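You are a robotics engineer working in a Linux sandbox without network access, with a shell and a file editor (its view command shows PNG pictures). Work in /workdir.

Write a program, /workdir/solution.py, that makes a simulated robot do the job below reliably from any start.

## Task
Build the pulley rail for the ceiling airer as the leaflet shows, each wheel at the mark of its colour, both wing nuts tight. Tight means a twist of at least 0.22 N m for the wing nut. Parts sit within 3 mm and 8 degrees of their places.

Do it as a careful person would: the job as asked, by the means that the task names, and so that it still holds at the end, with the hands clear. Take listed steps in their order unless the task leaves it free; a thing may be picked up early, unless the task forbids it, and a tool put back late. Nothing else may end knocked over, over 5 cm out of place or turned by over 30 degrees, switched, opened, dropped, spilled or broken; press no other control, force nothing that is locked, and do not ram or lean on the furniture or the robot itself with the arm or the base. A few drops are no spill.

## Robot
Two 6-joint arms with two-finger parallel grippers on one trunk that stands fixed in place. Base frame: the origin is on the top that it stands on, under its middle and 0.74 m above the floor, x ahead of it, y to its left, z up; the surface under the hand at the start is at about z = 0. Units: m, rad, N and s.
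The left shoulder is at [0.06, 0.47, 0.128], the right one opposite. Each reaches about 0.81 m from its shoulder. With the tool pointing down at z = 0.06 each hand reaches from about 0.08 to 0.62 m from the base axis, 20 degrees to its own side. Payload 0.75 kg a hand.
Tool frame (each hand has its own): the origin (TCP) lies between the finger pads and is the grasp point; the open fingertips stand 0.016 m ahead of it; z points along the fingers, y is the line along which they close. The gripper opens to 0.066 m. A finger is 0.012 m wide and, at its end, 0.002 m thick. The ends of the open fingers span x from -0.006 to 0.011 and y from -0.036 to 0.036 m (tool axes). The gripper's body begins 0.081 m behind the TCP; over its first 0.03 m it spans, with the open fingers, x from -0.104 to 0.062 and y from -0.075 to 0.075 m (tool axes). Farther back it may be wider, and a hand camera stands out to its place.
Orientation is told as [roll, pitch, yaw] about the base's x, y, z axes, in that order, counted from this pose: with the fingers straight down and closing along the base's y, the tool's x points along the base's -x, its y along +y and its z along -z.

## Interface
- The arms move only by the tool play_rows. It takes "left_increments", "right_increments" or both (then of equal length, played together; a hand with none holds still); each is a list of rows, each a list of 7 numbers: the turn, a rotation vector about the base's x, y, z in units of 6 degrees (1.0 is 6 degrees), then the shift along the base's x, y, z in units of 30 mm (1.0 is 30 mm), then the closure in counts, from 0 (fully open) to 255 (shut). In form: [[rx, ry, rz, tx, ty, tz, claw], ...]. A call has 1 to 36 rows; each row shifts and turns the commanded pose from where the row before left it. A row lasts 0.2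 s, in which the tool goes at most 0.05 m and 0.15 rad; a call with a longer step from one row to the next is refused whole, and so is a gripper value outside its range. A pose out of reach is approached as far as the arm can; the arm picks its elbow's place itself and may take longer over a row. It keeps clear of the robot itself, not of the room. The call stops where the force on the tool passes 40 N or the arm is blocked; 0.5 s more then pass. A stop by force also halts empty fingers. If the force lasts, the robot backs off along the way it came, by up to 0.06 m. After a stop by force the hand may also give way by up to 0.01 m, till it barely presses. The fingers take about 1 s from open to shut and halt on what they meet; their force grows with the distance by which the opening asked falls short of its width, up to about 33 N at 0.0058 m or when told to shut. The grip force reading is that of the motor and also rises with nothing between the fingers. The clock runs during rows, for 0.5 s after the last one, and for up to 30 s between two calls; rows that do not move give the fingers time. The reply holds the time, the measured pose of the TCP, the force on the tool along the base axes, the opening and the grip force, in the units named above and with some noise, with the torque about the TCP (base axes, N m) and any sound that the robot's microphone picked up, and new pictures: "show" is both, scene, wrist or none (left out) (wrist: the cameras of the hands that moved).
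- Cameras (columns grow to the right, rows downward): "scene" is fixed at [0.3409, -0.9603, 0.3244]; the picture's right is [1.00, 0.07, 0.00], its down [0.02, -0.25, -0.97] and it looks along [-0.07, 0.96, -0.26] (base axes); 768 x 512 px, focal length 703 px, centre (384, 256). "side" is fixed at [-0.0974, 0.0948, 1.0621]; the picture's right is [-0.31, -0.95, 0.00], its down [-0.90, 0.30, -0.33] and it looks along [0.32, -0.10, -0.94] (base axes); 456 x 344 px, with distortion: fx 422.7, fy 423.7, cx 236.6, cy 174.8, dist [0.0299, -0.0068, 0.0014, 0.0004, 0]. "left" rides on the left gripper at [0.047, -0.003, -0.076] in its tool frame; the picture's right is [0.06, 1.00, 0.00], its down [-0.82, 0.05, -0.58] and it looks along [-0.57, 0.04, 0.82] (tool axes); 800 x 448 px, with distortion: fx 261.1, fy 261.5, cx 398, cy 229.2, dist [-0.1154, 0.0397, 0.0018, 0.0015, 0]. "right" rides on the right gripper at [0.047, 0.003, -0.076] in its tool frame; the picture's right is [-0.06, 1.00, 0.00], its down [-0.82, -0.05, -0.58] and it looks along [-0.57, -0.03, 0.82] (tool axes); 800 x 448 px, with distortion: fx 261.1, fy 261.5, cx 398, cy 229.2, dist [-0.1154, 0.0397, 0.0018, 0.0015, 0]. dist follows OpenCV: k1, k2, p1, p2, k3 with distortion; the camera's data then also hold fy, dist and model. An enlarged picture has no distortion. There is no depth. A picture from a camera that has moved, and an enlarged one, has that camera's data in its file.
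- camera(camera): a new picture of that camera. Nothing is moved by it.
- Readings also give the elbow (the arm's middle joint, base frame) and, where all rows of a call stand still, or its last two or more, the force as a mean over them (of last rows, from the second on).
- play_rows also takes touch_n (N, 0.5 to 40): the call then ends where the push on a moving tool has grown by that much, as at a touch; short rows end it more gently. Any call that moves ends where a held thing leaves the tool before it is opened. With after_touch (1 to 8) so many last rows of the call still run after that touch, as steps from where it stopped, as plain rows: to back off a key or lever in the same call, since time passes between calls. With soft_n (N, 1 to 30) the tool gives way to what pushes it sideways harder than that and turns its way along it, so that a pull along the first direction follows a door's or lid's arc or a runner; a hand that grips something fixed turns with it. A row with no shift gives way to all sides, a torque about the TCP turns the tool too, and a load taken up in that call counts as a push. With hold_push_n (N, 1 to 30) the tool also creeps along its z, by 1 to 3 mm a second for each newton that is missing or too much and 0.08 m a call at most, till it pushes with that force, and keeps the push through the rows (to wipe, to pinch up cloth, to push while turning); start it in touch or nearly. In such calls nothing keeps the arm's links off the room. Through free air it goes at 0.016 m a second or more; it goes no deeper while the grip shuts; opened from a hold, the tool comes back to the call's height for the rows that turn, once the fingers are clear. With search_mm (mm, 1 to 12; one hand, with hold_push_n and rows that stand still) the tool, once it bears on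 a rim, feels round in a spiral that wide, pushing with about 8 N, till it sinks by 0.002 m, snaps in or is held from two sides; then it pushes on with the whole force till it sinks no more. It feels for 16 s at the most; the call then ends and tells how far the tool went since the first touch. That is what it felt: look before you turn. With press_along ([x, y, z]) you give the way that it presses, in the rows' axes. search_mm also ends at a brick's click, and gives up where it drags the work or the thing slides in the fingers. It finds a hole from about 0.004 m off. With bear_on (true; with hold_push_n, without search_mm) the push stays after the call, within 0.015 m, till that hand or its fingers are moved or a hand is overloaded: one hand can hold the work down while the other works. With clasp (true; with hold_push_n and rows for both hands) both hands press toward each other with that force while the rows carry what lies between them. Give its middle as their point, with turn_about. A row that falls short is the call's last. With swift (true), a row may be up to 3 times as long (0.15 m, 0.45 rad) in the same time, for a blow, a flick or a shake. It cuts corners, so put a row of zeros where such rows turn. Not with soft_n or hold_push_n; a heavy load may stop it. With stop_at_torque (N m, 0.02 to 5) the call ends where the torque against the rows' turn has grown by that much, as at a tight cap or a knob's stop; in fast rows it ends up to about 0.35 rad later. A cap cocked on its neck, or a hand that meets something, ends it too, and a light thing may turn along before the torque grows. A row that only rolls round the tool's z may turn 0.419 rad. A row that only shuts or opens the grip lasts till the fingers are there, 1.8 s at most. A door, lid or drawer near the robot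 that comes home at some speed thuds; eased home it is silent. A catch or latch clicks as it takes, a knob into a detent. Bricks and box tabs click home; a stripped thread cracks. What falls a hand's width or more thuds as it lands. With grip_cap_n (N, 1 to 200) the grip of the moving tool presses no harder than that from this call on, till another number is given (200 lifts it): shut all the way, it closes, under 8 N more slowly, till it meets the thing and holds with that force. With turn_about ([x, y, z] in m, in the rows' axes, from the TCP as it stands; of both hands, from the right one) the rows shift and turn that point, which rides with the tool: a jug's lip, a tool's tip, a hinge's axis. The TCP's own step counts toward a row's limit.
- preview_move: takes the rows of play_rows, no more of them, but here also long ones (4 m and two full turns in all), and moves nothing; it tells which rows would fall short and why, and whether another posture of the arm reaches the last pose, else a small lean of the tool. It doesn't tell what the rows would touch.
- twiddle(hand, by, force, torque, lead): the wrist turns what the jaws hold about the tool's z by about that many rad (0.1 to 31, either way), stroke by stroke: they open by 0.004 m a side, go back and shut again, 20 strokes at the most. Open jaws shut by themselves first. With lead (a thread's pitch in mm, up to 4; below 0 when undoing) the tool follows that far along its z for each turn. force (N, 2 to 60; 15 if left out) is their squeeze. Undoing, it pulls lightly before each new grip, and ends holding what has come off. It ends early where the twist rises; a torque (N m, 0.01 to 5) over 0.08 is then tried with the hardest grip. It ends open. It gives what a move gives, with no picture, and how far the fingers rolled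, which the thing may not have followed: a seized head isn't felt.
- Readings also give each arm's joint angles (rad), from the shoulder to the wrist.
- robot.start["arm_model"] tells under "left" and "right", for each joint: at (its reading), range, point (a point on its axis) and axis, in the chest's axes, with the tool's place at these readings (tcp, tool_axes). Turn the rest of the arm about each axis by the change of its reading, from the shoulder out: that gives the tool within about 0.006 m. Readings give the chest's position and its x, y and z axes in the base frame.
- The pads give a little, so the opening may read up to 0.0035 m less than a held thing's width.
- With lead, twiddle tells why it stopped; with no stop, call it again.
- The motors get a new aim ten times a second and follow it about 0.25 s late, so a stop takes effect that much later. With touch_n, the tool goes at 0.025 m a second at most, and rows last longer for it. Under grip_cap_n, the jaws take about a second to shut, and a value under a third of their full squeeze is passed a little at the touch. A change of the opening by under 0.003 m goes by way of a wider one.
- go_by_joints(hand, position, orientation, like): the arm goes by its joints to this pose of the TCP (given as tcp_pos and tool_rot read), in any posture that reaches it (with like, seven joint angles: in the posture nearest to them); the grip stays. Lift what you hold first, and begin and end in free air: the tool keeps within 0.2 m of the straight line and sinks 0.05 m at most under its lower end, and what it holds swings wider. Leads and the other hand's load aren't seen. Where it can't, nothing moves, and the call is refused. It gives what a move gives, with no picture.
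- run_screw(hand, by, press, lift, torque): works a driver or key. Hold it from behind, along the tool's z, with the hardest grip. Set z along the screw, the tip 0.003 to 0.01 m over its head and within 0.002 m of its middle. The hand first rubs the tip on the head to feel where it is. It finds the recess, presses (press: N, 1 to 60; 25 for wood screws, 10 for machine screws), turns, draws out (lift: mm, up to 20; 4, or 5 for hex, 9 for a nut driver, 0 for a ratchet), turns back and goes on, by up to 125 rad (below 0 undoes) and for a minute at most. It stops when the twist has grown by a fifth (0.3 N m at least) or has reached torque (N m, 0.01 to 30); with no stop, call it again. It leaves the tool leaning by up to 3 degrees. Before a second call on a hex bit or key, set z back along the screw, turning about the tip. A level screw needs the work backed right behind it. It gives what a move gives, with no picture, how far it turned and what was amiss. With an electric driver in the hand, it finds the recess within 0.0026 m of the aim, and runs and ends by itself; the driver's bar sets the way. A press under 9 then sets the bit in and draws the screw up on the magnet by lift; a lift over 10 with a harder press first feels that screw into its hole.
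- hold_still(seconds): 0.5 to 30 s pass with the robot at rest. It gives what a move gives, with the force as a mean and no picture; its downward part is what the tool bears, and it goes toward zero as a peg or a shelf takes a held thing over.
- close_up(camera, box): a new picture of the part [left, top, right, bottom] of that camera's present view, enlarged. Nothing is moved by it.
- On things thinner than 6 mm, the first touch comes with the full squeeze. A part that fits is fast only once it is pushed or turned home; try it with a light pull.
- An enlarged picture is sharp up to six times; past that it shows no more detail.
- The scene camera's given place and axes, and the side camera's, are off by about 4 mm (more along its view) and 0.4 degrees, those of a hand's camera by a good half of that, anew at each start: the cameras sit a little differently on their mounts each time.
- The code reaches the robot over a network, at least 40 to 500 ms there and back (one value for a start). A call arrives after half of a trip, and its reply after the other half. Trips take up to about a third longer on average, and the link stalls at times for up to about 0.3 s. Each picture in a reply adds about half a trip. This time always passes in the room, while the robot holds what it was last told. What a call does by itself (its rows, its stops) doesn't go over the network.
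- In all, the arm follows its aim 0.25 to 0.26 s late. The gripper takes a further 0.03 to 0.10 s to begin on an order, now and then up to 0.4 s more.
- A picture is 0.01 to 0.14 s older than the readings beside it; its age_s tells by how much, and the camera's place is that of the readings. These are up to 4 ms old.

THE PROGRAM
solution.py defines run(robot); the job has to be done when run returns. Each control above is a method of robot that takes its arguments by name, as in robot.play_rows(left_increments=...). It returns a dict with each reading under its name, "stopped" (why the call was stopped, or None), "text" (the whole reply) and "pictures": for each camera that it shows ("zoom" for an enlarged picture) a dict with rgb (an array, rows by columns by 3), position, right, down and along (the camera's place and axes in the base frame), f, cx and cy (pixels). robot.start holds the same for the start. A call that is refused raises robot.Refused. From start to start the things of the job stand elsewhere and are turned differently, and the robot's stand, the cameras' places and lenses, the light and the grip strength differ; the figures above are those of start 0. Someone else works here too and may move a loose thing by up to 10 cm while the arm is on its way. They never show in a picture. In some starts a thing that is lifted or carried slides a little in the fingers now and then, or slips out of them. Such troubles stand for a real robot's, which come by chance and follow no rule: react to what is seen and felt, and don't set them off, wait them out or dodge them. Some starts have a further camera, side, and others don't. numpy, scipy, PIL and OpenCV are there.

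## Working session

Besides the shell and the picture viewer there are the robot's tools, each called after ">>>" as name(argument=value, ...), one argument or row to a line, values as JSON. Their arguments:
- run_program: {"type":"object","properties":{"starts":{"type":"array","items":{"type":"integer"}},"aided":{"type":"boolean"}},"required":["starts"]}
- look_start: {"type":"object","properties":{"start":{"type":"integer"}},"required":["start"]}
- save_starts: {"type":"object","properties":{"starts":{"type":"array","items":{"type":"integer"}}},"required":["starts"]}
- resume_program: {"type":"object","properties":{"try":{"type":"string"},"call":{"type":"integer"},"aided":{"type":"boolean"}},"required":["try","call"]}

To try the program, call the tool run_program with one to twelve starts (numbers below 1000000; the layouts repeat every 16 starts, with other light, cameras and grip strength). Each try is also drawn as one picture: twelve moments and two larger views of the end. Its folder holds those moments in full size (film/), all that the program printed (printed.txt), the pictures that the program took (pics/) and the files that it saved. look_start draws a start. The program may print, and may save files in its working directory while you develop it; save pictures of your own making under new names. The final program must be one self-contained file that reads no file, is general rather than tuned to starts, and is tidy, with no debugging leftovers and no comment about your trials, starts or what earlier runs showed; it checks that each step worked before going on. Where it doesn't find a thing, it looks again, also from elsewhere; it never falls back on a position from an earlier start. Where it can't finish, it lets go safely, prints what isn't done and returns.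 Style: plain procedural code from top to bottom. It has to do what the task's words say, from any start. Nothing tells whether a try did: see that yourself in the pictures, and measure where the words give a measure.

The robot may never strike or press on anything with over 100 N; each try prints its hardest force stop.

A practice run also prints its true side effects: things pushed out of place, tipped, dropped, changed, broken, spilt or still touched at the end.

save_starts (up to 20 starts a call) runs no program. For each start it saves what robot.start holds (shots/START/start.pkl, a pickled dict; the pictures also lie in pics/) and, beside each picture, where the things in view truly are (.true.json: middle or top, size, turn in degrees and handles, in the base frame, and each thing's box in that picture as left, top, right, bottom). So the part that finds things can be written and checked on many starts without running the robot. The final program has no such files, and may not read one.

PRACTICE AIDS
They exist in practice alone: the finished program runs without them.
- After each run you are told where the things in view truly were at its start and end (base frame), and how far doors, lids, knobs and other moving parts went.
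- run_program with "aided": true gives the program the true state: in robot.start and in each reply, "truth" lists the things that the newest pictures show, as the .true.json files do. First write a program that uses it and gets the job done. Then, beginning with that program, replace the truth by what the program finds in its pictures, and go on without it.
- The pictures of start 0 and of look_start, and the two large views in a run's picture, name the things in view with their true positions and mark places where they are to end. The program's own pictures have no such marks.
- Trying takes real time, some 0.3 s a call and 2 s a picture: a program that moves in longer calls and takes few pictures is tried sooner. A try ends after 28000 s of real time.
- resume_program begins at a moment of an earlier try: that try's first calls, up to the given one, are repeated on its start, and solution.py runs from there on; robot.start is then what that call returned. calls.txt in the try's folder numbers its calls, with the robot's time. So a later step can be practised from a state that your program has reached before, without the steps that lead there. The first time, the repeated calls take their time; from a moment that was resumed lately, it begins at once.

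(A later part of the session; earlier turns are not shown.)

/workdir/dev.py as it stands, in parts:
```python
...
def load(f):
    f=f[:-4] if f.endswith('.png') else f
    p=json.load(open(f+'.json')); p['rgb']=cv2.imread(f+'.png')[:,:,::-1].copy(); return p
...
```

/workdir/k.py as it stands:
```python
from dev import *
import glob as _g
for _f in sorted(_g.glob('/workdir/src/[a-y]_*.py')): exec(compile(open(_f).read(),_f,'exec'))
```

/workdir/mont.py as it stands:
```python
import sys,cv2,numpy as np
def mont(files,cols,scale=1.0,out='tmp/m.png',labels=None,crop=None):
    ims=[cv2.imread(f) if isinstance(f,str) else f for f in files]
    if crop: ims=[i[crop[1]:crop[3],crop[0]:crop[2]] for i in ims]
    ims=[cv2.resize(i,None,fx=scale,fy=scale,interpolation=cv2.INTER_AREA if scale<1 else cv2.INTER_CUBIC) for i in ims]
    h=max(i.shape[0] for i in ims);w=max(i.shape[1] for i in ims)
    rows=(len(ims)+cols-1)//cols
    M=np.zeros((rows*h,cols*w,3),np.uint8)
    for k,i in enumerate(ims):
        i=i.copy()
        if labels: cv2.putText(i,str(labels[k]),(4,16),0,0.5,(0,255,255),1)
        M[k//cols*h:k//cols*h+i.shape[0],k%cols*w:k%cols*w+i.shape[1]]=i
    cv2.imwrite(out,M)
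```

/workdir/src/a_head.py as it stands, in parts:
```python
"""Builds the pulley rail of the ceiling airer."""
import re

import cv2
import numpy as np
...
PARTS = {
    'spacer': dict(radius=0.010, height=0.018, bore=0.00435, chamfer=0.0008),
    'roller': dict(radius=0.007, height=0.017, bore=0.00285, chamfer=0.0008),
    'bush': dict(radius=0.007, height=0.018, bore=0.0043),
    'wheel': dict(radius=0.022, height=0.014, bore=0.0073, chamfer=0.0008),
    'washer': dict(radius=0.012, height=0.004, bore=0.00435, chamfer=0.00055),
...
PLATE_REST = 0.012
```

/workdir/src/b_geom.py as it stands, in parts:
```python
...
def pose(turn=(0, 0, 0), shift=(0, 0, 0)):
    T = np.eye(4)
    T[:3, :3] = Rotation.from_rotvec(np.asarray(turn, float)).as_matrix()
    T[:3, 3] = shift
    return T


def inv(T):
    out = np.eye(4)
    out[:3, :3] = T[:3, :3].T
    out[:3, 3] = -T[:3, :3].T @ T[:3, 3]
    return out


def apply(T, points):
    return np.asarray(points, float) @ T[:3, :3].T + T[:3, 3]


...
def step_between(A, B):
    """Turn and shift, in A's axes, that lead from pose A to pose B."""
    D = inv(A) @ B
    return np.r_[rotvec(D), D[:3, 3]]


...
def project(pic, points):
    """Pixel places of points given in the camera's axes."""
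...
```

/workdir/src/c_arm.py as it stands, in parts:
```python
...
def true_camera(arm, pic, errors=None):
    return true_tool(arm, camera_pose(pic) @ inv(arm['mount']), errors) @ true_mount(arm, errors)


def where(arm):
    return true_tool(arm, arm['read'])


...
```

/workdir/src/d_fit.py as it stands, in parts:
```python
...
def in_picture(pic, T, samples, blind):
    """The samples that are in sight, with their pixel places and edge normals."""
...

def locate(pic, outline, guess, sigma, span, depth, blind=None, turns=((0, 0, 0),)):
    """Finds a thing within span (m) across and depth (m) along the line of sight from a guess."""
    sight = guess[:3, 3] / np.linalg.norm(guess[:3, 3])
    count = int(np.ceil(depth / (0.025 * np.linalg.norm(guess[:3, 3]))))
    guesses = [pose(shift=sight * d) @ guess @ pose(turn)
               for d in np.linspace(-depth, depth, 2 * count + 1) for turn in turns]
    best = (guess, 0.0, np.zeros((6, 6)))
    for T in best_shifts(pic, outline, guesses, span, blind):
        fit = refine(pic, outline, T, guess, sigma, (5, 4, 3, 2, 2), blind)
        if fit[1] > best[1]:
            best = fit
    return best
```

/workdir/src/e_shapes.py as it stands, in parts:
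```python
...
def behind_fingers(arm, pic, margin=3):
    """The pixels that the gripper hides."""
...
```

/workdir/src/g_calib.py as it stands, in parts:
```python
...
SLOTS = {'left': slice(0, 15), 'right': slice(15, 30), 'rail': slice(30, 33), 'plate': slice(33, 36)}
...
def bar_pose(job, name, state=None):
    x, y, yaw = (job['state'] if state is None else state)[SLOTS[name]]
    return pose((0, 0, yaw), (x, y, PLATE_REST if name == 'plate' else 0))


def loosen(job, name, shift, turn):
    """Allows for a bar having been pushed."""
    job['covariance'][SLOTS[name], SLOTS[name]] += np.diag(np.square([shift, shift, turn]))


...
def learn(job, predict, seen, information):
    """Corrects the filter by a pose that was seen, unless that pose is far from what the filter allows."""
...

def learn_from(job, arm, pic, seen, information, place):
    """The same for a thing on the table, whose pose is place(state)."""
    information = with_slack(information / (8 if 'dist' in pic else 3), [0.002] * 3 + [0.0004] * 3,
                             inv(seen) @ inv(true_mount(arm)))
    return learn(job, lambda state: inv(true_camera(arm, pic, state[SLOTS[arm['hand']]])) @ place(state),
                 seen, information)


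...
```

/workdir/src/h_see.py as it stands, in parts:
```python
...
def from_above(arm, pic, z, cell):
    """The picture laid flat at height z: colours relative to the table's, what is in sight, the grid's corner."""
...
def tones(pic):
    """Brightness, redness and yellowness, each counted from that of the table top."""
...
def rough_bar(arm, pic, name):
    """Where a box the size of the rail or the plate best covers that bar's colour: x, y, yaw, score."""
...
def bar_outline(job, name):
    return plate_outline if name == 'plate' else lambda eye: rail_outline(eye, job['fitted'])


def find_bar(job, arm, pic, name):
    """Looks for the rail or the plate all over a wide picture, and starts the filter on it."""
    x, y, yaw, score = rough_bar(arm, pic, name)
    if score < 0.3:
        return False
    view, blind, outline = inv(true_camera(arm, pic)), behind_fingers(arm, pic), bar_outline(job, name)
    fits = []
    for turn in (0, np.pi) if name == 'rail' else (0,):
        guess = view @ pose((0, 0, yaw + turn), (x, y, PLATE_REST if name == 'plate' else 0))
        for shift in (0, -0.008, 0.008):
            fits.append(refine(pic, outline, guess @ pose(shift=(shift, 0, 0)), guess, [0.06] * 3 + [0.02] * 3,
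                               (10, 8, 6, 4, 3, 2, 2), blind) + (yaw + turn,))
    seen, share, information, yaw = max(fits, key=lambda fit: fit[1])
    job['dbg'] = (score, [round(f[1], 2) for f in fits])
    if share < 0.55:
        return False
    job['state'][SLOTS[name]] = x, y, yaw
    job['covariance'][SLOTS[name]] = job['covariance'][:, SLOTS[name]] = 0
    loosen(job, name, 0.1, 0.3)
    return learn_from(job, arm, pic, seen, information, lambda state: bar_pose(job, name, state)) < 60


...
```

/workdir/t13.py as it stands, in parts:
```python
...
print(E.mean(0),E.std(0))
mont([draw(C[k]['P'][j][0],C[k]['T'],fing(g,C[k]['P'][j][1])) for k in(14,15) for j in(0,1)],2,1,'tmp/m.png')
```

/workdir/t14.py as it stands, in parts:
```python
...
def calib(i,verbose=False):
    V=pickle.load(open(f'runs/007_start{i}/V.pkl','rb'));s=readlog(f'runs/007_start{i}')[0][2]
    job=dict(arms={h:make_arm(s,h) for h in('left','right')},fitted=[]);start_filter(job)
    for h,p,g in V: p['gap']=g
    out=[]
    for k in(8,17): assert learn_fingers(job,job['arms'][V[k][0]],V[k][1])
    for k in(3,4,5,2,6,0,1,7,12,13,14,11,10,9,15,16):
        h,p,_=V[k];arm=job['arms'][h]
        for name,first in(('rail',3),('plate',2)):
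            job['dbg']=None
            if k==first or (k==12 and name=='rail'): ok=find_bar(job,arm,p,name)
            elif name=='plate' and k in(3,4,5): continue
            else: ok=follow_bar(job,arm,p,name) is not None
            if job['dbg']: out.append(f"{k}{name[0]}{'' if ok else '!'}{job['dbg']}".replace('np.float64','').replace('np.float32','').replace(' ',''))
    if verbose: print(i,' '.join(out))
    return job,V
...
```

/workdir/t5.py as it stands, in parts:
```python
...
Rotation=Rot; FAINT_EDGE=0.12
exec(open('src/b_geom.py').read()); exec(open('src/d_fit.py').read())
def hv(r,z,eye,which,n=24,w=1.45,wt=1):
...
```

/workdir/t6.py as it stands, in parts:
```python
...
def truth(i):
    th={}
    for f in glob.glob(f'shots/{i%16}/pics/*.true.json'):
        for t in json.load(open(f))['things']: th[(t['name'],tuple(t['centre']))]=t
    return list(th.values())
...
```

```bash
cd /workdir; python3 - <<'EOF'
s=open('src/h_see.py').read()
i=s.index('def find_bar')
s=s[:i]+'''def turn_grid(spread, step):
    counts = np.minimum(np.round(np.asarray(spread) / step), 1).astype(int)
    axes = [np.linspace(-s, s, 2 * n + 1) * n for s, n in zip(spread, counts)]
    return [(a, b, c) for a in axes[0] for b in axes[1] for c in axes[2]]


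def find_bar(job, arm, pic, name):
    """Looks for the rail or the plate all over a wide picture; if it is not where the filter has it, starts anew."""
    x, y, yaw, score = rough_bar(arm, pic, name)
    if score < 0.3:
        return False
    view, blind, fits = inv(true_camera(arm, pic)), behind_fingers(arm, pic), []
    for turn in (0, np.pi) if name == 'rail' else (0,):
        guess = view @ pose((0, 0, yaw + turn), (x, y, PLATE_REST if name == 'plate' else 0))
        fits.append(locate(pic, bar_outline(job, name), guess, [0.06] * 3 + [0.02] * 3, 0.03, 0.022, blind,
                           turn_grid((0.06, 0.06, 0.025), 0.02), (7, 5, 4, 3, 2, 2)) + (yaw + turn,))
    seen, share, information, yaw = max(fits, key=lambda fit: fit[1])
    job['dbg'] = (round(score, 2), [round(f[1], 2) for f in fits])
    if share < 0.6:
        return False
    if name in job['found'] and learn_from(job, arm, pic, seen, information, partial(bar_pose, job, name)) < 60:
        return True
    job['found'].add(name)
    job['state'][SLOTS[name]] = x, y, yaw
    job['covariance'][SLOTS[name]] = job['covariance'][:, SLOTS[name]] = 0
    loosen(job, name, 0.1, 0.3)
    return learn_from(job, arm, pic, seen, information, partial(bar_pose, job, name)) < 60


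def follow_bar(job, arm, pic, name, least=100):
    """Fits the rail or the plate near where the filter has it; returns its pose in the camera, or None."""
    place, blind, outline = partial(bar_pose, job, name), behind_fingers(arm, pic), bar_outline(job, name)
    guess, spread = expected(job, arm, pic, place)
    if len(in_picture(pic, guess, outline(inv(guess)[:3, 3]), blind)[0]) < least:
        return None
    span = min(3 * spread[3:].max() + 0.002, 0.04)
    seen, share, information = locate(pic, outline, guess, 3 * spread + ([0.005] * 3 + [0.002] * 3), span, span / 2,
                                      blind, turn_grid(1.5 * spread[:3], (0.04, 0.03, 0.02)))
    job['dbg'] = (round(share, 2),)
    if share < 0.58:
        return None
    m = learn_from(job, arm, pic, seen, information, place)
    job['dbg'] = (round(share, 2), round(m))
    return seen if m < 60 else None
'''
open('src/h_see.py','w').write(s)
s=open('src/d_fit.py').read()
s=s.replace("blind=None, turns=((0, 0, 0),)):","blind=None, turns=((0, 0, 0),), reaches=(5, 4, 3, 2, 2)):").replace("sigma, (5, 4, 3, 2, 2), blind)","sigma, reaches, blind)")
open('src/d_fit.py','w').write(s)
s=open('src/a_head.py').read()
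s=s.replace("import re\n","import re\nfrom functools import partial\n")
open('src/a_head.py','w').write(s)
s=open('src/g_calib.py').read()
s=s.replace('''def learn_from(''','''def in_camera(arm, pic, place, state):
    return inv(true_camera(arm, pic, state[SLOTS[arm['hand']]])) @ place(state)


def expected(job, arm, pic, place):
    """Where in the camera a thing at place(state) should lie, and how unsure that is."""
    guess = in_camera(arm, pic, place, job['state'])
    J = np.stack([step_between(guess, in_camera(arm, pic, place, job['state'] + d)) for d in np.eye(36) * 1e-6], 1)
    return guess, np.sqrt(np.maximum(np.diag(J @ job['covariance'] @ J.T), 0)) * 1e6


def learn_from(''').replace('''    return learn(job, lambda state: inv(true_camera(arm, pic, state[SLOTS[arm['hand']]])) @ place(state),
                 seen, information)''','''    return learn(job, partial(in_camera, arm, pic, place), seen, information)''')
open('src/g_calib.py','w').write(s)
s=open('t14.py').read().replace("fitted=[])","fitted=[],found=set())")
open('t14.py','w').write(s)
EOF
python3 t14.py | sed 's/np.float64//g; s/[()]//g'
```

```text
0 3r0.66,[0.74,0.51] 4r0.82,2 5r0.81,7 2r0.77,5 2p0.84,[0.9] 6r0.82,0 6p0.9,1 0r0.74,2 1p0.92,0 12r0.77,[0.53,0.78] 12p0.88,2 13r0.87,1 13p0.93,0 14r0.81,4 14p0.92,0 11r0.8,2 11p0.91,0 10p0.91,1 9r0.74,1 15r0.85,1 15p0.87,1 16p0.86,0
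    [[-4.4, 0.8, 0.7], [-4.2, 0.8, 0.6]] [array[-0.5, -0.2,  0.6,  1.9,  1.4,  0.8], array[ 1.1,  0.4,  0.3, -3.1,  0.3, -0.1]] 6
1 3r0.71,[0.76,0.55] 4r0.81,2 5r0.8,4 2r0.75,8 2p0.81,[0.85] 6r0.84,3 6p0.86,1 0r0.72,1 1p0.87,0 12r0.86,[0.51,0.77] 12p0.8,2 13r0.8,0 13p0.81,1 14r0.79,5 14p0.82,2 11r0.78,1 11p0.81,0 10p0.79,2 9r0.72,1 15r0.83,0 15p0.79,1
    [[1.8, -0.5, 0.2], [1.7, -0.3, 0.1]] [array[ 0.2, -0. ,  0.1, -0.7, -0.6,  3.4], array[ 1.5,  0.9, -0.6, -4.3, -0.5, -0.7]] 7
2 3r0.79,[0.77,0.52] 4r0.8,1 5r0.8,10 2r0.79,4 2p0.81,[0.85] 6r0.84,0 6p0.87,1 0r0.74,4 1p0.87,0 12r0.76,[0.77,0.52] 12p0.9,1 13r0.8,1 13p0.92,1 14r0.82,9 14p0.89,3 11r0.81,3 11p0.92,1 10p0.92,1 9r0.71,1 15r0.83,1 15p0.92,1
    [[1.4, 1.1, -0.0], [1.7, 1.3, 0.1]] [array[-0.7,  0.4,  0.4,  2.5, -0.7,  0.4], array[-0.8, -0.3,  0.4,  2.4, -0.8,  4.3]] 7
3 3r0.46,[0.83,0.56] 4r0.82,2 5r0.81,5 2r0.76,11 2p0.77,[0.9] 6r0.79,0 6p0.89,1 0r0.72,1 1p0.92,0 12r0.79,[0.78,0.53] 12p0.83,1 13r0.83,1 13p0.88,0 14r0.76,3 14p0.87,2 11r0.82,3 11p0.88,0 10r0.77,1 10p0.87,0 9r0.74,1 15r0.83,0 15p0.82,0
    [[-4.4, 0.3, -0.2], [-4.0, -0.1, 0.0]] [array[-0.2,  0.4, -0.2,  0.2,  1.1,  2.8], array[-0.2,  0.2,  0.2,  0.6,  0.8,  3. ]] 7
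4 3r0.62,[0.79,0.55] 4r0.83,2 5r0.77,4 2r0.8,8 2p0.77,[0.85] 6r0.82,3 6p0.85,1 0r0.7,3 1p0.88,0 12r!0.7,[0.54,0.49] 12p0.83,3 13r0.83,1 13p0.87,0 14r0.8,4 14p0.89,3 11r0.77,5 11p0.85,1 10r0.92,1 10p0.86,4 9r0.7,2 15r0.84,0 15p0.82,0 16p0.81,0
    [[-0.5, 1.9, 0.7], [-0.3, 2.0, 0.3]] [array[-0.1,  0.4, -0.3,  0.5,  0.3,  2.8], array[ 0. , -0. , -0.4,  0.6,  0.2, -4.2]] 7
5 3r0.8,[0.74,0.44] 4r0.75,7 5r0.73,5 2p0.76,[0.8] 6p0.8,3 1p0.83,2 7r0.89,2 12r0.82,[0.55,0.84] 12p0.84,10 13r0.77,13 13p0.89,1 14r0.76,1 14p0.81,1 11p0.87,1 10p0.87,1 9r0.71,1 15r0.82,1 15p0.76,0 16r0.79,1
    [[-5.1, 2.3, 0.1], [-5.1, 0.8, -0.2]] [array[-1.1,  0.5,  0.4,  3.1,  0. , -2.2], array[-1.1,  0.1, -0. ,  2.2,  2.4,  0.4]] 7
6 3r0.56,[0.79,0.54] 4r0.81,1 5r0.76,9 2r0.78,7 2p0.46,[0.93] 6r0.83,1 6p0.88,0 0r0.74,2 1p0.9,0 12r0.65,[0.77,0.53] 12p0.88,2 13r0.79,1 13p0.9,0 14r0.79,7 14p0.88,2 11r0.8,5 11p0.9,1 10p0.9,2 9r0.72,1 15r0.82,1 15p0.84,0
    [[-6.4, 0.5, -0.4], [-7.0, -0.3, 0.2]] [array[ 0.1,  0.5, -0.2, -0.7,  1.5, -0.5], array[-1.1, -0.1,  0.2,  3. ,  1.9,  2.6]] 7
7 3r0.7,[0.68,0.48] 4r0.75,1 5r0.72,9 2r0.77,4 2p0.68,[0.86] 6r0.8,2 6p0.85,1 0r0.71,2 1p0.87,1 12r0.79,[0.78,0.5] 12p0.83,1 13r0.78,0 13p0.88,1 14r0.77,2 14p0.86,2 11r0.8,2 11p0.87,1 10p0.86,1 9r0.72,2 15r0.83,0 15p0.83,0
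    [[-2.9, 4.4, 1.3], [-2.6, 6.0, 0.8]] [array[ 1.5, -0.1,  0.6, -2.3,  2. , -2.7], array[-0.4, -0.2, -0. ,  4.1, -1.2,  1.4]] 7
```

```bash
cd /workdir; cat > t15.py <<'EOF'
from k import *
from t6 import truth
def loadjob(i):
    job,V=pickle.load(open(f'tmp/job{i}.pkl','rb'))
    for h,a in job['arms'].items(): a['errors']=job['state'][SLOTS[h]]
    return job,V
def blobs(arm,pic):
    cell=.0015
    tone,sight,corner=from_above(arm,pic,.008,cell)
    cam=true_camera(arm,pic)[:3,3]
    wood=(np.linalg.norm(tone/np.float32((.55,.14,.16)),axis=2)<1)&sight
    w=wood.astype(np.float32)
    local=cv2.blur(tone*w[...,None],(45,45))/(cv2.blur(w,(45,45))[...,None]+.02)
    d=tone-local
    odd=(np.linalg.norm(d/np.float32((.42,.12,.13)),axis=2)>1)&sight
    odd=cv2.morphologyEx(odd.astype(np.uint8),cv2.MORPH_CLOSE,np.ones((3,3),np.uint8))
    n,lab,st,ce=cv2.connectedComponentsWithStats(odd)
    cut=set(np.unique(lab[cv2.dilate((~sight).astype(np.uint8),np.ones((3,3),np.uint8))>0]))
    out=[]
    for k in range(1,n):
        if k in cut or not 60e-6<st[k,4]*cell**2<3500e-6: continue
        m=lab==k;ij=np.argwhere(m);xy=corner+ij*cell
        hull=cv2.convexHull(ij.astype(np.int32));(cx,cy),(a,b),ang=cv2.minAreaRect(hull)
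        c=corner+np.array([cx,cy])*cell;slant=np.linalg.norm(c-cam[:2])/cam[2]
        out.append(dict(c=c,slant=slant,w=(min(a,b)+1)*cell*1e3,l=(max(a,b)+1)*cell*1e3,fill=m.sum()/((a+1)*(b+1)),t=d[m].mean(0),sd=d[m][:,0].std()))
    return out,wood,odd,sight,corner,tone
if __name__=='__main__':
  R={}
  for i in range(8):
    job,V=loadjob(i);th=truth(i)
    r=[t for t in th if 'rail' in t['name']][0];W=bar_pose(job,'rail')@inv(pose((0,0,np.radians(r['yaw'])),(*r['centre'][:2],0)))
    P=[(t['name'].split()[0] if 'wheel' in t['name'] else t['name'].split()[-1],apply(W,t['centre'])[:2]) for t in th if t['name'].split()[-1] not in('rail','plate')]
    seen=[0]*len(P)
    for k in(0,1,2,3,6,7,9,10,11,12,15,16):
        h,p,_=V[k]
        for b in blobs(job['arms'][h],p)[0]:
            d=[np.linalg.norm(b['c']-c) for _,c in P];j=int(np.argmin(d))
            name=P[j][0] if d[j]<.015 else 'other';seen[j]+=d[j]<.015
            R.setdefault(name,[]).append([d[j]*1e3,b['slant'],b['w'],b['l'],b['fill'],*b['t'],b['sd'],i,*b['c']])
    print(i,[(P[j][0],P[j][1].round(2).tolist(),int(s)) for j,s in enumerate(seen) if s<2])
  np.set_printoptions(precision=2)
  for k,v in R.items():
    v=np.array(v)
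    if k!='other': print(k.ljust(7),len(v),'\n   min',np.percentile(v[:,:9],2,axis=0),'\n   med',np.median(v[:,:9],0),'\n   max',np.percentile(v[:,:9],98,axis=0))
  pickle.dump(R,open('tmp/R.pkl','wb'))
  v=np.array(R['other']);print(len(v));v=v[(v[:,9]==3)|(v[:,9]==7)];print(v[np.lexsort((v[:,10].round(2),v[:,11].round(2),v[:,9]))][:,1:])
EOF
python3 t15.py
```

```text
0 [('washer', [0.43, -0.29], 0)]
1 [('washer', [0.43, -0.27], 1)]
2 [('washer', [0.44, -0.22], 1)]
3 [('blue', [0.16, 0.26], 1), ('washer', [0.42, -0.27], 1)]
4 [('roller', [0.16, -0.33], 1), ('washer', [0.43, -0.26], 1)]
5 [('washer', [0.46, -0.21], 0)]
6 [('washer', [0.46, -0.22], 1)]
7 [('washer', [0.45, -0.23], 1)]
red     32 
   min [ 0.39  0.18 46.5  48.76  0.77 -0.47  0.26 -0.12  0.22] 
   med [ 2.13  0.57 48.17 53.74  0.79 -0.31  0.58 -0.09  0.3 ] 
   max [ 3.54  1.04 51.   60.84  0.82 -0.04  0.82 -0.06  0.39]
green   27 
   min [ 0.15  0.07 46.5  48.    0.77 -0.42 -0.79  0.06  0.16] 
   med [ 2.5   0.6  49.13 55.5   0.79 -0.31 -0.67  0.3   0.31] 
   max [ 5.48  1.08 50.41 63.4   0.82 -0.   -0.38  0.37  0.4 ]
bush    121 
   min [ 0.47  0.11 16.37 19.5   0.69 -0.88 -0.05  0.11  0.27] 
   med [ 2.2   0.66 22.5  30.85  0.75 -0.64  0.15  0.59  0.37] 
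   max [ 4.48  1.24 24.18 39.59  0.81  0.07  0.19  0.71  0.54]
roller  87 
   min [ 0.5   0.11  9.   11.58  0.61 -0.42 -0.11 -0.16  0.08] 
   med [ 4.67  0.6  14.23 15.    0.78  0.21 -0.1  -0.12  0.21] 
   max [12.29  1.2  15.63 28.92  0.86  0.43 -0.05 -0.04  0.42]
spacer  49 
   min [ 0.27  0.1  19.5  22.5   0.76 -1.07 -0.1  -0.15  0.27] 
   med [ 1.58  0.53 21.   30.    0.8  -0.84 -0.09 -0.13  0.41] 
   max [ 4.37  1.17 22.5  42.96  0.87 -0.5  -0.06 -0.1   0.55]
yellow  24 
   min [ 0.35  0.08 46.5  48.37  0.73 -0.21 -0.07  0.24  0.22] 
   med [ 1.64  0.5  48.   53.4   0.78 -0.05 -0.02  0.56  0.33] 
   max [ 3.87  1.08 49.5  61.5   0.82  0.11  0.02  0.98  0.4 ]
blue    18 
   min [ 0.28  0.09 48.   48.42  0.77 -0.35 -0.51 -0.71  0.16] 
   med [ 2.28  0.28 49.16 51.    0.79 -0.15 -0.32 -0.51  0.25] 
   max [ 3.41  1.09 49.7  63.08  0.82  0.03 -0.24 -0.35  0.38]
washer  6 
   min [ 1.25  0.19 28.65 31.5   0.45 -0.16  0.21  0.07  0.17] 
   med [ 2.93  0.26 30.26 32.43  0.75 -0.12  0.27  0.08  0.18] 
   max [ 8.34  0.38 38.32 72.42  0.79 -0.07  0.31  0.09  0.24]
125
[[ 0.98 42.54 66.69  0.8  -0.33  0.16  0.62  0.4   3.    0.15 -0.7 ]
 [ 0.5  16.5  40.5   0.57 -0.21 -0.1  -0.12  0.39  3.    0.33 -0.46]
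 [ 1.11 16.5  54.    0.57 -0.45 -0.09 -0.11  0.35  3.    0.33 -0.46]
 [ 0.73 21.8  40.04  0.63 -0.47 -0.08 -0.1   0.28  3.    0.33 -0.46]
 [ 0.44 19.5  37.5   0.66 -0.34 -0.07 -0.08  0.36  3.    0.33 -0.45]
 [ 0.75 16.26 34.37  0.64 -0.41 -0.08 -0.11  0.31  3.    0.38 -0.39]
 [ 0.57 16.35 29.5   0.59 -0.28 -0.08 -0.1   0.36  3.    0.38 -0.38]
 [ 0.27 18.   39.    0.63 -0.21 -0.07 -0.09  0.36  3.    0.38 -0.38]
 [ 0.89 27.72 39.33  0.65 -0.57 -0.07 -0.08  0.3   3.    0.38 -0.38]
 [ 0.21 30.95 46.83  0.72 -0.17  0.23  0.08  0.16  3.    0.44 -0.32]
 [ 1.04  9.   22.5   0.63  0.31 -0.06 -0.07  0.01  3.    0.69  0.17]
 [ 0.48 27.   43.5   0.76  0.08 -0.08  0.36  0.27  3.    0.35  0.41]
 [ 0.14 22.5  31.5   0.95  0.11 -0.09  0.5   0.24  3.    0.24  0.42]
 [ 0.31 24.   31.5   0.89  0.15 -0.11  0.26  0.24  3.    0.3   0.42]
 [ 0.4  22.5  31.5   0.96  0.16  0.13 -0.32  0.32  3.    0.3   0.48]
 [ 0.76 19.53 39.68  0.64 -0.42 -0.05 -0.08  0.28  7.    0.43 -0.46]
 [ 0.52 18.23 40.79  0.54 -0.21 -0.09 -0.12  0.33  7.    0.43 -0.46]
 [ 1.17 17.16 50.13  0.53 -0.43 -0.07 -0.1   0.27  7.    0.43 -0.46]
 [ 1.   18.47 42.87  0.57 -0.5  -0.05 -0.09  0.24  7.    0.43 -0.46]
 [ 0.73 17.63 46.56  0.53 -0.37 -0.1  -0.13  0.34  7.    0.27 -0.34]
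 [ 0.9  17.65 46.27  0.55 -0.37 -0.09 -0.12  0.35  7.    0.27 -0.34]
 [ 0.28 16.5  37.5   0.59 -0.15 -0.07 -0.11  0.33  7.    0.27 -0.33]
 [ 0.38 19.4  37.62  0.59 -0.2  -0.08 -0.11  0.37  7.    0.27 -0.33]
 [ 0.14  9.14  9.87  0.7  -0.14  0.11  0.05  0.06  7.    0.42 -0.3 ]
 [ 0.27 44.88 76.31  0.43 -0.16  0.18  0.07  0.13  7.    0.46 -0.27]
 [ 0.85  7.5  12.    0.72 -0.25 -0.02  0.12  0.03  7.   -0.07  0.26]
 [ 1.18 42.31 61.66  0.41  0.25 -0.08 -0.15  0.05  7.    0.57  0.41]
 [ 0.13 22.5  31.5   0.93  0.15 -0.09  0.39  0.22  7.    0.23  0.42]
 [ 0.3  22.5  31.5   0.92  0.18 -0.12  0.19  0.26  7.    0.29  0.42]
 [ 0.48 27.   31.5   0.88  0.11 -0.1   0.33  0.33  7.    0.35  0.42]
 [ 0.4  24.   33.    0.9   0.14  0.12 -0.31  0.31  7.    0.29  0.49]]
```

```bash
cd /workdir; cat >> src/a_head.py <<'EOF'
COLOURS = ('red', 'yellow', 'green', 'blue')
# How a thing shows from above, as mean and spread: width, length (mm, less what a slanting view adds),
# fill of its box, brightness, redness, yellowness.
LOOKS = {
    'red': ((48, 3), (47, 4), (0.79, 0.06), (-0.3, 0.3), (0.58, 0.25), (-0.09, 0.1)),
    'yellow': ((48, 3), (47, 4), (0.79, 0.06), (-0.05, 0.3), (-0.02, 0.08), (0.58, 0.28)),
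    'green': ((48, 3), (47, 4), (0.79, 0.06), (-0.3, 0.3), (-0.62, 0.22), (0.27, 0.18)),
    'blue': ((48, 3), (47, 4), (0.79, 0.06), (-0.15, 0.3), (-0.35, 0.16), (-0.52, 0.2)),
    'bush': ((22, 3), (22, 5), (0.75, 0.07), (-0.5, 0.4), (0.11, 0.1), (0.5, 0.22)),
    'roller': ((13.5, 2.5), (11, 6), (0.77, 0.1), (0.15, 0.3), (-0.09, 0.04), (-0.11, 0.05)),
    'spacer': ((21, 2), (22, 4), (0.8, 0.05), (-0.82, 0.2), (-0.09, 0.04), (-0.13, 0.04)),
    'nut': ((19, 4.5), (32, 7), (0.6, 0.07), (-0.35, 0.2), (-0.08, 0.04), (-0.1, 0.04)),
    'washer': ((24, 2.5), (19, 5), (0.72, 0.1), (-0.15, 0.3), (0.45, 0.15), (0.25, 0.15)),
}
MAP_CORNER, MAP_CELL, MAP_SIZE = np.array([-0.1, -0.8]), 0.005, (180, 300)
EOF
cat > src/i_world.py <<'EOF'


def wood(tone):
    return np.linalg.norm(tone / np.float32((0.6, 0.13, 0.14)), axis=2) < 1


def blobs(arm, pic):
    """The small patches of a wide picture that are not table: place, weight, and likeness to each kind of part."""
    cell = 0.0015
    tone, sight, corner = from_above(arm, pic, 0.01, cell)
    eye = true_camera(arm, pic)[:3, 3]
    bare = (wood(tone) & sight).astype(np.float32)
    tone = tone - cv2.blur(tone * bare[..., None], (45, 45)) / (cv2.blur(bare, (45, 45))[..., None] + 0.02)
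    odd = np.linalg.norm(tone / np.float32((0.42, 0.12, 0.13)), axis=2) > 1
    orange = (tone[..., 1] + tone[..., 2] > 0.52) & (tone[..., 1] > 0.28) & (tone[..., 2] > 0.06)
    square, found = np.ones((3, 3), np.uint8), []
    border = cv2.dilate((~sight).astype(np.uint8), square) > 0
    for mask, kinds in ((odd, [kind for kind in LOOKS if kind != 'washer']), (orange, ['washer'])):
        mask = cv2.morphologyEx((mask & sight).astype(np.uint8), cv2.MORPH_CLOSE, square)
        count, labels, stats, _ = cv2.connectedComponentsWithStats(mask)
        for k in set(range(1, count)) - set(labels[border]):
            if not 60e-6 < stats[k, 4] * cell ** 2 < 3500e-6:
                continue
            cells = np.argwhere(labels == k)
            middle, sides, _ = cv2.minAreaRect(cells.astype(np.int32))
            place, (width, length) = corner + np.array(middle) * cell, np.sort(sides) + 1
            slant = np.linalg.norm(place - eye[:2]) / eye[2]
            look = np.r_[width * cell * 1000, length * cell * 1000 - 14 * slant, len(cells) / (width * length),
                         tone[labels == k].mean(0)]
            likeness = {kind: 1 / (1 + (((look - np.array(LOOKS[kind])[:, 0]) / np.array(LOOKS[kind])[:, 1]) ** 2)
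                                   .sum() / 8) ** 3 for kind in kinds}
            if max(likeness.values()) > 0.02:
                found.append((place, 1 / (0.15 + slant ** 2), likeness))
    return found


def things_in(views):
    """What stands on the table, gathered from pictures given as (arm, picture)."""
    groups = []
    for blob in sorted((blob for view in views for blob in blobs(*view)), key=lambda blob: -blob[1]):
        group = next((group for group in groups if np.linalg.norm(group[0][0] - blob[0]) < 0.016), None)
        groups.append([blob]) if group is None else group.append(blob)
    things = []
    for group in groups:
        weights = np.array([blob[1] for blob in group])
        scores = {kind: weights @ [blob[2].get(kind, 0) for blob in group] / (weights.sum() + 1) for kind in LOOKS}
        kind = max(scores, key=scores.get)
        things.append(dict(kind=kind, score=scores[kind], scores=scores,
                           place=weights @ [blob[0] for blob in group] / weights.sum()))
    return [thing for thing in things if thing['score'] > 0.03]


def map_places():
    return MAP_CORNER + MAP_CELL * np.stack(np.meshgrid(*map(np.arange, MAP_SIZE), indexing='ij'), -1)


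def chart(job, views):
    """Maps where the table is bare, and turns all that is not part of the job into obstacles (x, y, radius, top)."""
    places = map_places()
    bare, seen, pale = (np.zeros(MAP_SIZE, bool) for _ in range(3))
    for arm, pic in views:
        tone, sight, corner = from_above(arm, pic, 0.0, MAP_CELL / 2)
        index = ((places - corner) / (MAP_CELL / 2))[..., ::-1].astype(np.float32)
        clean = cv2.morphologyEx((wood(tone) & sight).astype(np.uint8), cv2.MORPH_OPEN, np.ones((5, 5), np.uint8))
        white = sight & (tone[..., 0] > 0) & (tone[..., 1] + tone[..., 2] < -0.15)
        for total, mask in ((bare, clean), (seen, sight), (pale, white)):
            total |= cv2.remap(mask.astype(np.uint8), index, None, cv2.INTER_NEAREST) > 0
    ours = np.zeros(MAP_SIZE, bool)
    for name, length, width in (('rail', 0.19, 0.04), ('plate', 0.2, 0.042)):
        local = apply(inv(bar_pose(job, name)), np.dstack([places, np.zeros(MAP_SIZE)]))
        ours |= (np.abs(local[..., 0]) < length) & (np.abs(local[..., 1]) < width)
    bare &= ~ours
    for thing in job['things']:
        if thing['score'] > 0.12:
            near = np.linalg.norm(places - thing['place'], axis=2)
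            ours |= near < (0.05 if thing['kind'] == 'washer' else 0.014 + shape_of(thing['kind'])['radius'])
    other = cv2.morphologyEx((seen & ~bare & ~ours).astype(np.uint8), cv2.MORPH_OPEN, np.ones((2, 2), np.uint8))
    # A large pale thing is a leaflet on its stand: it leans back from its near edge. All else is taken to be low.
    board = cv2.morphologyEx(other, cv2.MORPH_OPEN, np.ones((13, 13), np.uint8))
    count, labels = cv2.connectedComponents(board)
    board = np.isin(labels, [k for k in range(1, count) if pale[labels == k].mean() > 0.6])
    board = (cv2.dilate(board.astype(np.uint8), np.ones((7, 7), np.uint8)) & other) > 0
    depth = np.zeros(MAP_SIZE)
    for i in range(1, MAP_SIZE[0]):
        depth[i] = board[i] * (depth[i - 1] + MAP_CELL)
    tops = np.where(board, np.minimum(0.005 + 1.75 * depth, 0.28), 0.06)
    keep = (other > 0) & (np.indices(MAP_SIZE) % 2 == 0).all(0)
    job['others'] = np.c_[places[keep], np.full(keep.sum(), 0.005), tops[keep]]
    job['bare'] = bare
    job['dbg'] = (bare, seen, other, tops)


def shape_of(kind):
    return PARTS['wheel' if kind in COLOURS else kind]
EOF
sed -i "s/^    'washer': dict(radius=0.012.*/&\n    'nut': dict(radius=0.019, height=0.020, bore=0.004),/" src/a_head.py
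cat > t16.py <<'EOF'
from k import *
from t15 import loadjob,truth
import time
ims=[]
for i in range(8):
    job,V=loadjob(i);t=time.time()
    views=[(job['arms'][V[k][0]],V[k][1]) for k in(0,1,2,3,6,7,9,10,11,12,15,16)]
    job['things']=things_in(views);chart(job,views)
    print(i,round(time.time()-t,1),' '.join(k+':'+','.join('%.2f'%t['score'] for t in sorted(job['things'],key=lambda t:-t['score']) if t['kind']==k) for k in LOOKS))
    bare,seen,other,tops=job['dbg']
    im=np.zeros(MAP_SIZE+(3,),np.uint8);im[seen]=(90,90,90);im[bare]=(140,170,200)
    im[other>0]=np.c_[255-tops[other>0]*900,0*tops[other>0],tops[other>0]*900]
    im=cv2.resize(im,None,fx=1.7,fy=1.7,interpolation=cv2.INTER_NEAREST)
    for t in job['things']:
        u=((t['place']-MAP_CORNER)/MAP_CELL*1.7).astype(int);cv2.putText(im,t['kind'][:2],(u[1]-3,u[0]+3),0,.35,(0,0,0) if t['score']>.12 else (255,255,255),1)
    ims.append(im)
mont(ims,3,1,'tmp/m.png',labels=range(8))
EOF
python3 t16.py
```

```text
0 1.1 red:0.71 yellow:0.66 green:0.42 blue:0.69 bush:0.59,0.56,0.38,0.27,0.04 roller:0.72,0.58,0.45 spacer:0.54,0.35 nut:0.71,0.57,0.06 washer:0.50,0.35,0.05
1 1.0 red:0.66 yellow:0.77 green:0.74 blue:0.78 bush:0.48,0.47,0.31,0.31,0.06 roller:0.56,0.52,0.50 spacer:0.48,0.46 nut:0.38,0.28 washer:0.35,0.22,0.04
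2 1.0 red:0.74 yellow:0.79 green:0.67 blue:0.60 bush:0.63,0.56,0.55,0.53,0.05,0.03 roller:0.59,0.58,0.44,0.18 spacer:0.60,0.55 nut:0.59,0.57 washer:0.46,0.30
3 1.0 red:0.54 yellow:0.47 green:0.74 blue:0.76 bush:0.47,0.35,0.31,0.19,0.04,0.03 roller:0.78,0.67,0.52 spacer:0.72,0.30 nut:0.52,0.52 washer:0.16
4 0.9 red:0.66 yellow:0.73 green:0.71 blue:0.70 bush:0.59,0.41,0.29,0.24,0.04,0.04 roller:0.65,0.64,0.60 spacer:0.75,0.47 nut:0.58,0.54 washer:0.36,0.23
5 1.2 red:0.71 yellow:0.67 green:0.53 blue:0.81 bush:0.62,0.55,0.50,0.42,0.03 roller:0.67,0.60,0.52 spacer:0.65,0.41 nut:0.54,0.53 washer:0.24,0.23
6 1.1 red:0.55 yellow:0.65 green:0.58 blue:0.57 bush:0.55,0.48,0.37,0.33,0.04,0.03 roller:0.54,0.48,0.45 spacer:0.73,0.48 nut:0.56,0.52 washer:0.25,0.09
7 1.1 red:0.52 yellow:0.50 green:0.68 blue:0.75 bush:0.52,0.50,0.42,0.41,0.05,0.03 roller:0.55,0.55,0.49 spacer:0.53,0.31 nut:0.58,0.58 washer:
```

View /workdir/tmp/m.png

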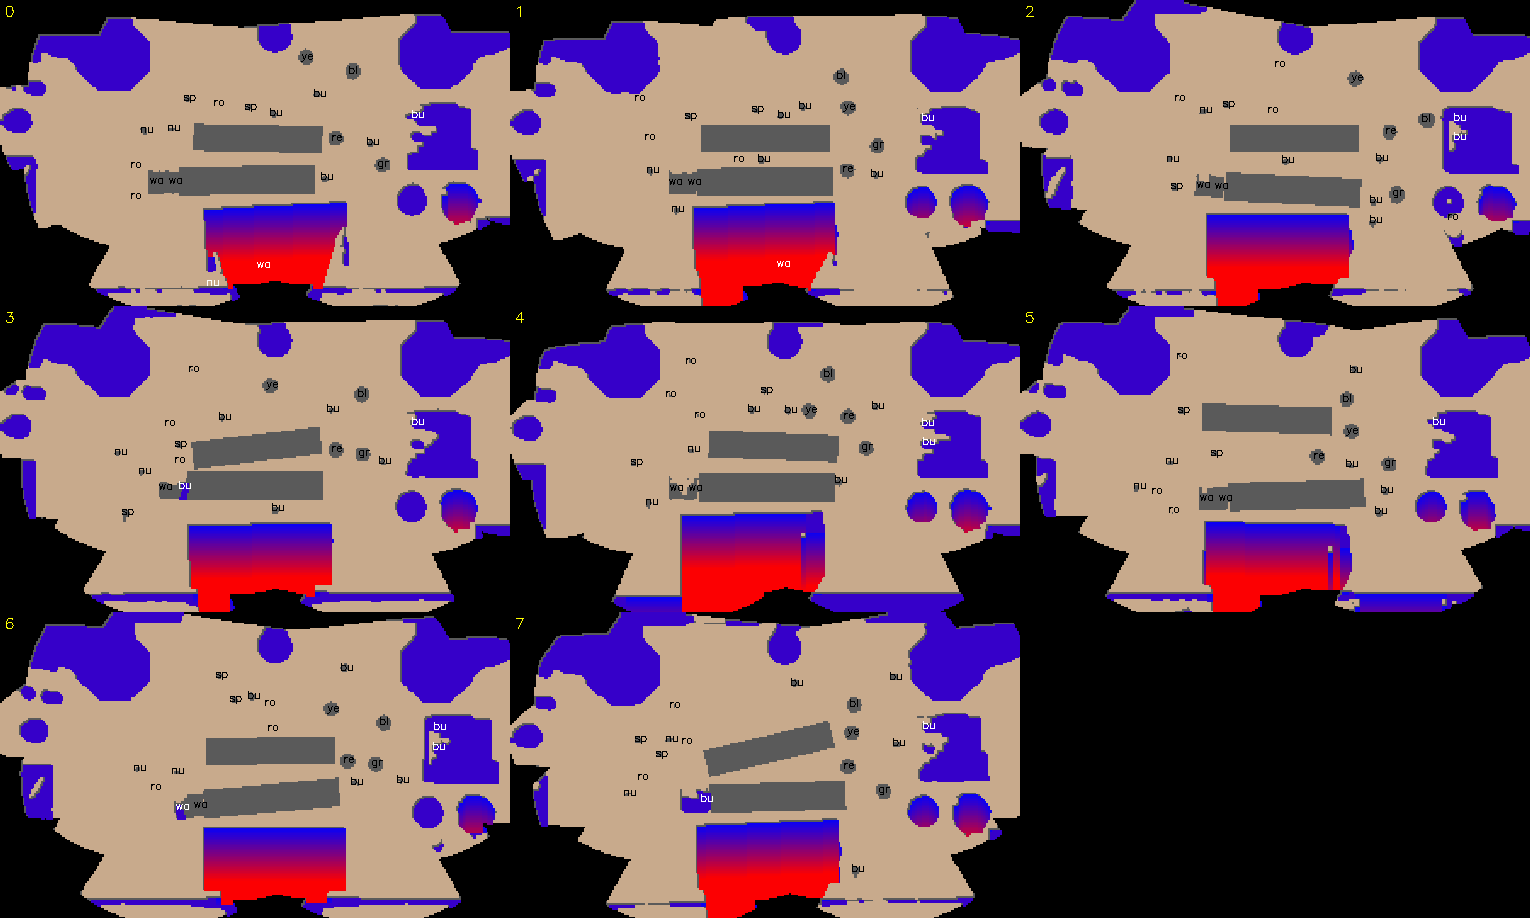

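```bash
cd /workdir; cat > t17.py <<'EOF'
from k import *
from t15 import loadjob,truth
ims=[]
np.set_printoptions(precision=2)
for i in range(8):
    job,V=loadjob(i);o=[]
    for k in(10,11,9):
        arm=job['arms']['right'];p=V[k][1];T=inv(true_camera(arm,p))@bar_pose(job,'plate')
        s=-np.sign(bar_pose(job,'plate')[1,0])
        g=lambda pts:(lambda uv:tones(p)[uv[:,1].clip(0,447),uv[:,0].clip(0,799)].mean(0))(project(p,apply(T,pts)).round().astype(int))
        o+=[g(arc((s*.218,0,.006),.0085,12)[:,:3]),g(arc((s*.218,0,-.008),.021,12)[:,:3])]
        if k==10:
            u,v=project(p,apply(T,[s*.238,0,0])).astype(int);ims.append(p['rgb'][v-40:v+40,u-55:u+55,::-1])
    print(i,*o)
mont(ims,4,3,'tmp/m.png')
EOF
python3 t17.py
```

```text
0 [-0.1   0.41  0.15] [-0.32  0.11 -0.02] [-0.06  0.43  0.22] [-0.28  0.2   0.06] [0.01 0.33 0.18] [-0.42  0.16  0.05]
1 [-0.07  0.47  0.1 ] [-0.3   0.09 -0.04] [-0.06  0.48  0.18] [-0.32  0.18  0.03] [-1.57 -0.06 -0.1 ] [-1.31 -0.01 -0.06]
2 [-0.09  0.46  0.12] [-0.33  0.1  -0.04] [-0.04  0.44  0.15] [-0.43  0.11 -0.02] [-1.86 -0.07 -0.1 ] [-1.63 -0.04 -0.08]
3 [-0.14  0.4   0.11] [-0.32  0.09 -0.03] [-0.29  0.35  0.11] [-0.6   0.09 -0.01] [-1.48 -0.05 -0.08] [-1.28  0.01 -0.06]
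4 [-0.07  0.45  0.1 ] [-0.3   0.08 -0.04] [-0.04  0.47  0.17] [-0.29  0.16  0.02] [0.04 0.44 0.17] [-0.17  0.21  0.07]
5 [-0.11  0.38  0.15] [-0.34  0.13 -0.  ] [-0.06  0.41  0.16] [-0.29  0.16  0.01] [-1.4  -0.09 -0.16] [-1.54 -0.07 -0.13]
6 [-0.1   0.41  0.14] [-0.33  0.12 -0.01] [-0.06  0.39  0.18] [-0.29  0.17  0.03] [-1.6  -0.08 -0.12] [-1.65 -0.07 -0.1 ]
7 [-0.11  0.34  0.11] [-0.3   0.11 -0.03] [-1.38 -0.11 -0.1 ] [-0.76  0.03 -0.04] [-0.81  0.16  0.06] [-0.83  0.1   0.01]
```

View /workdir/tmp/m.png

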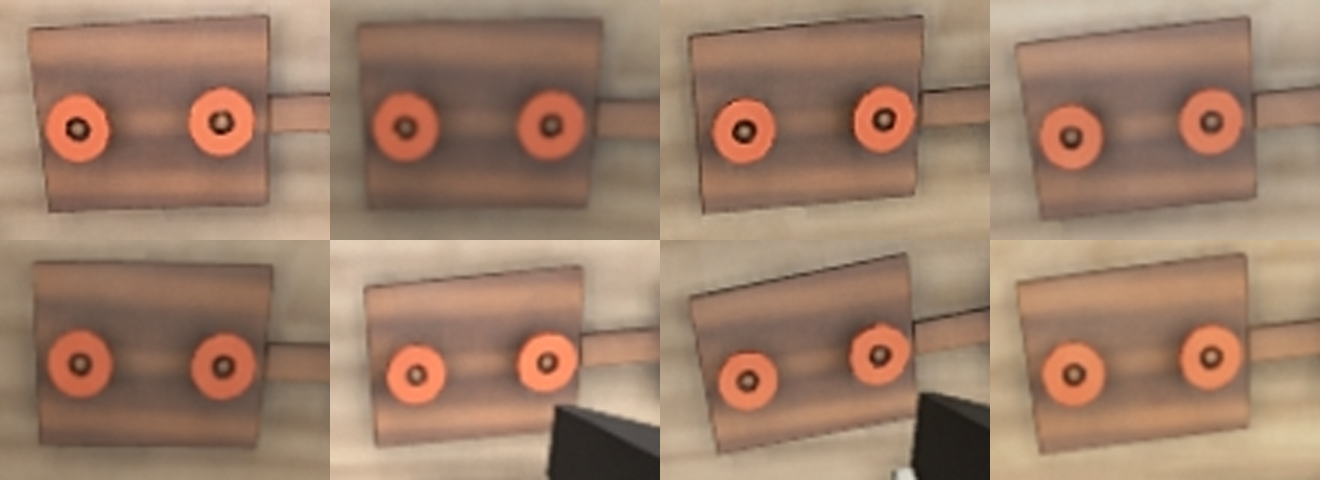

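```bash
cd /workdir; python3 -c "
from dev import *
mont(['runs/005_start1/pics/076_zoom.png','runs/005_start1/pics/078_zoom.png','runs/002_start1/pics/009_zoom.png','runs/005_start1/pics/083_zoom.png'][:1]+['runs/002_start1/pics/009_zoom.png','runs/005_start1/pics/083_zoom.png','runs/005_start1/pics/081_zoom.png'],2,.8,'tmp/m1.png')"
```

```text
(no output)
```

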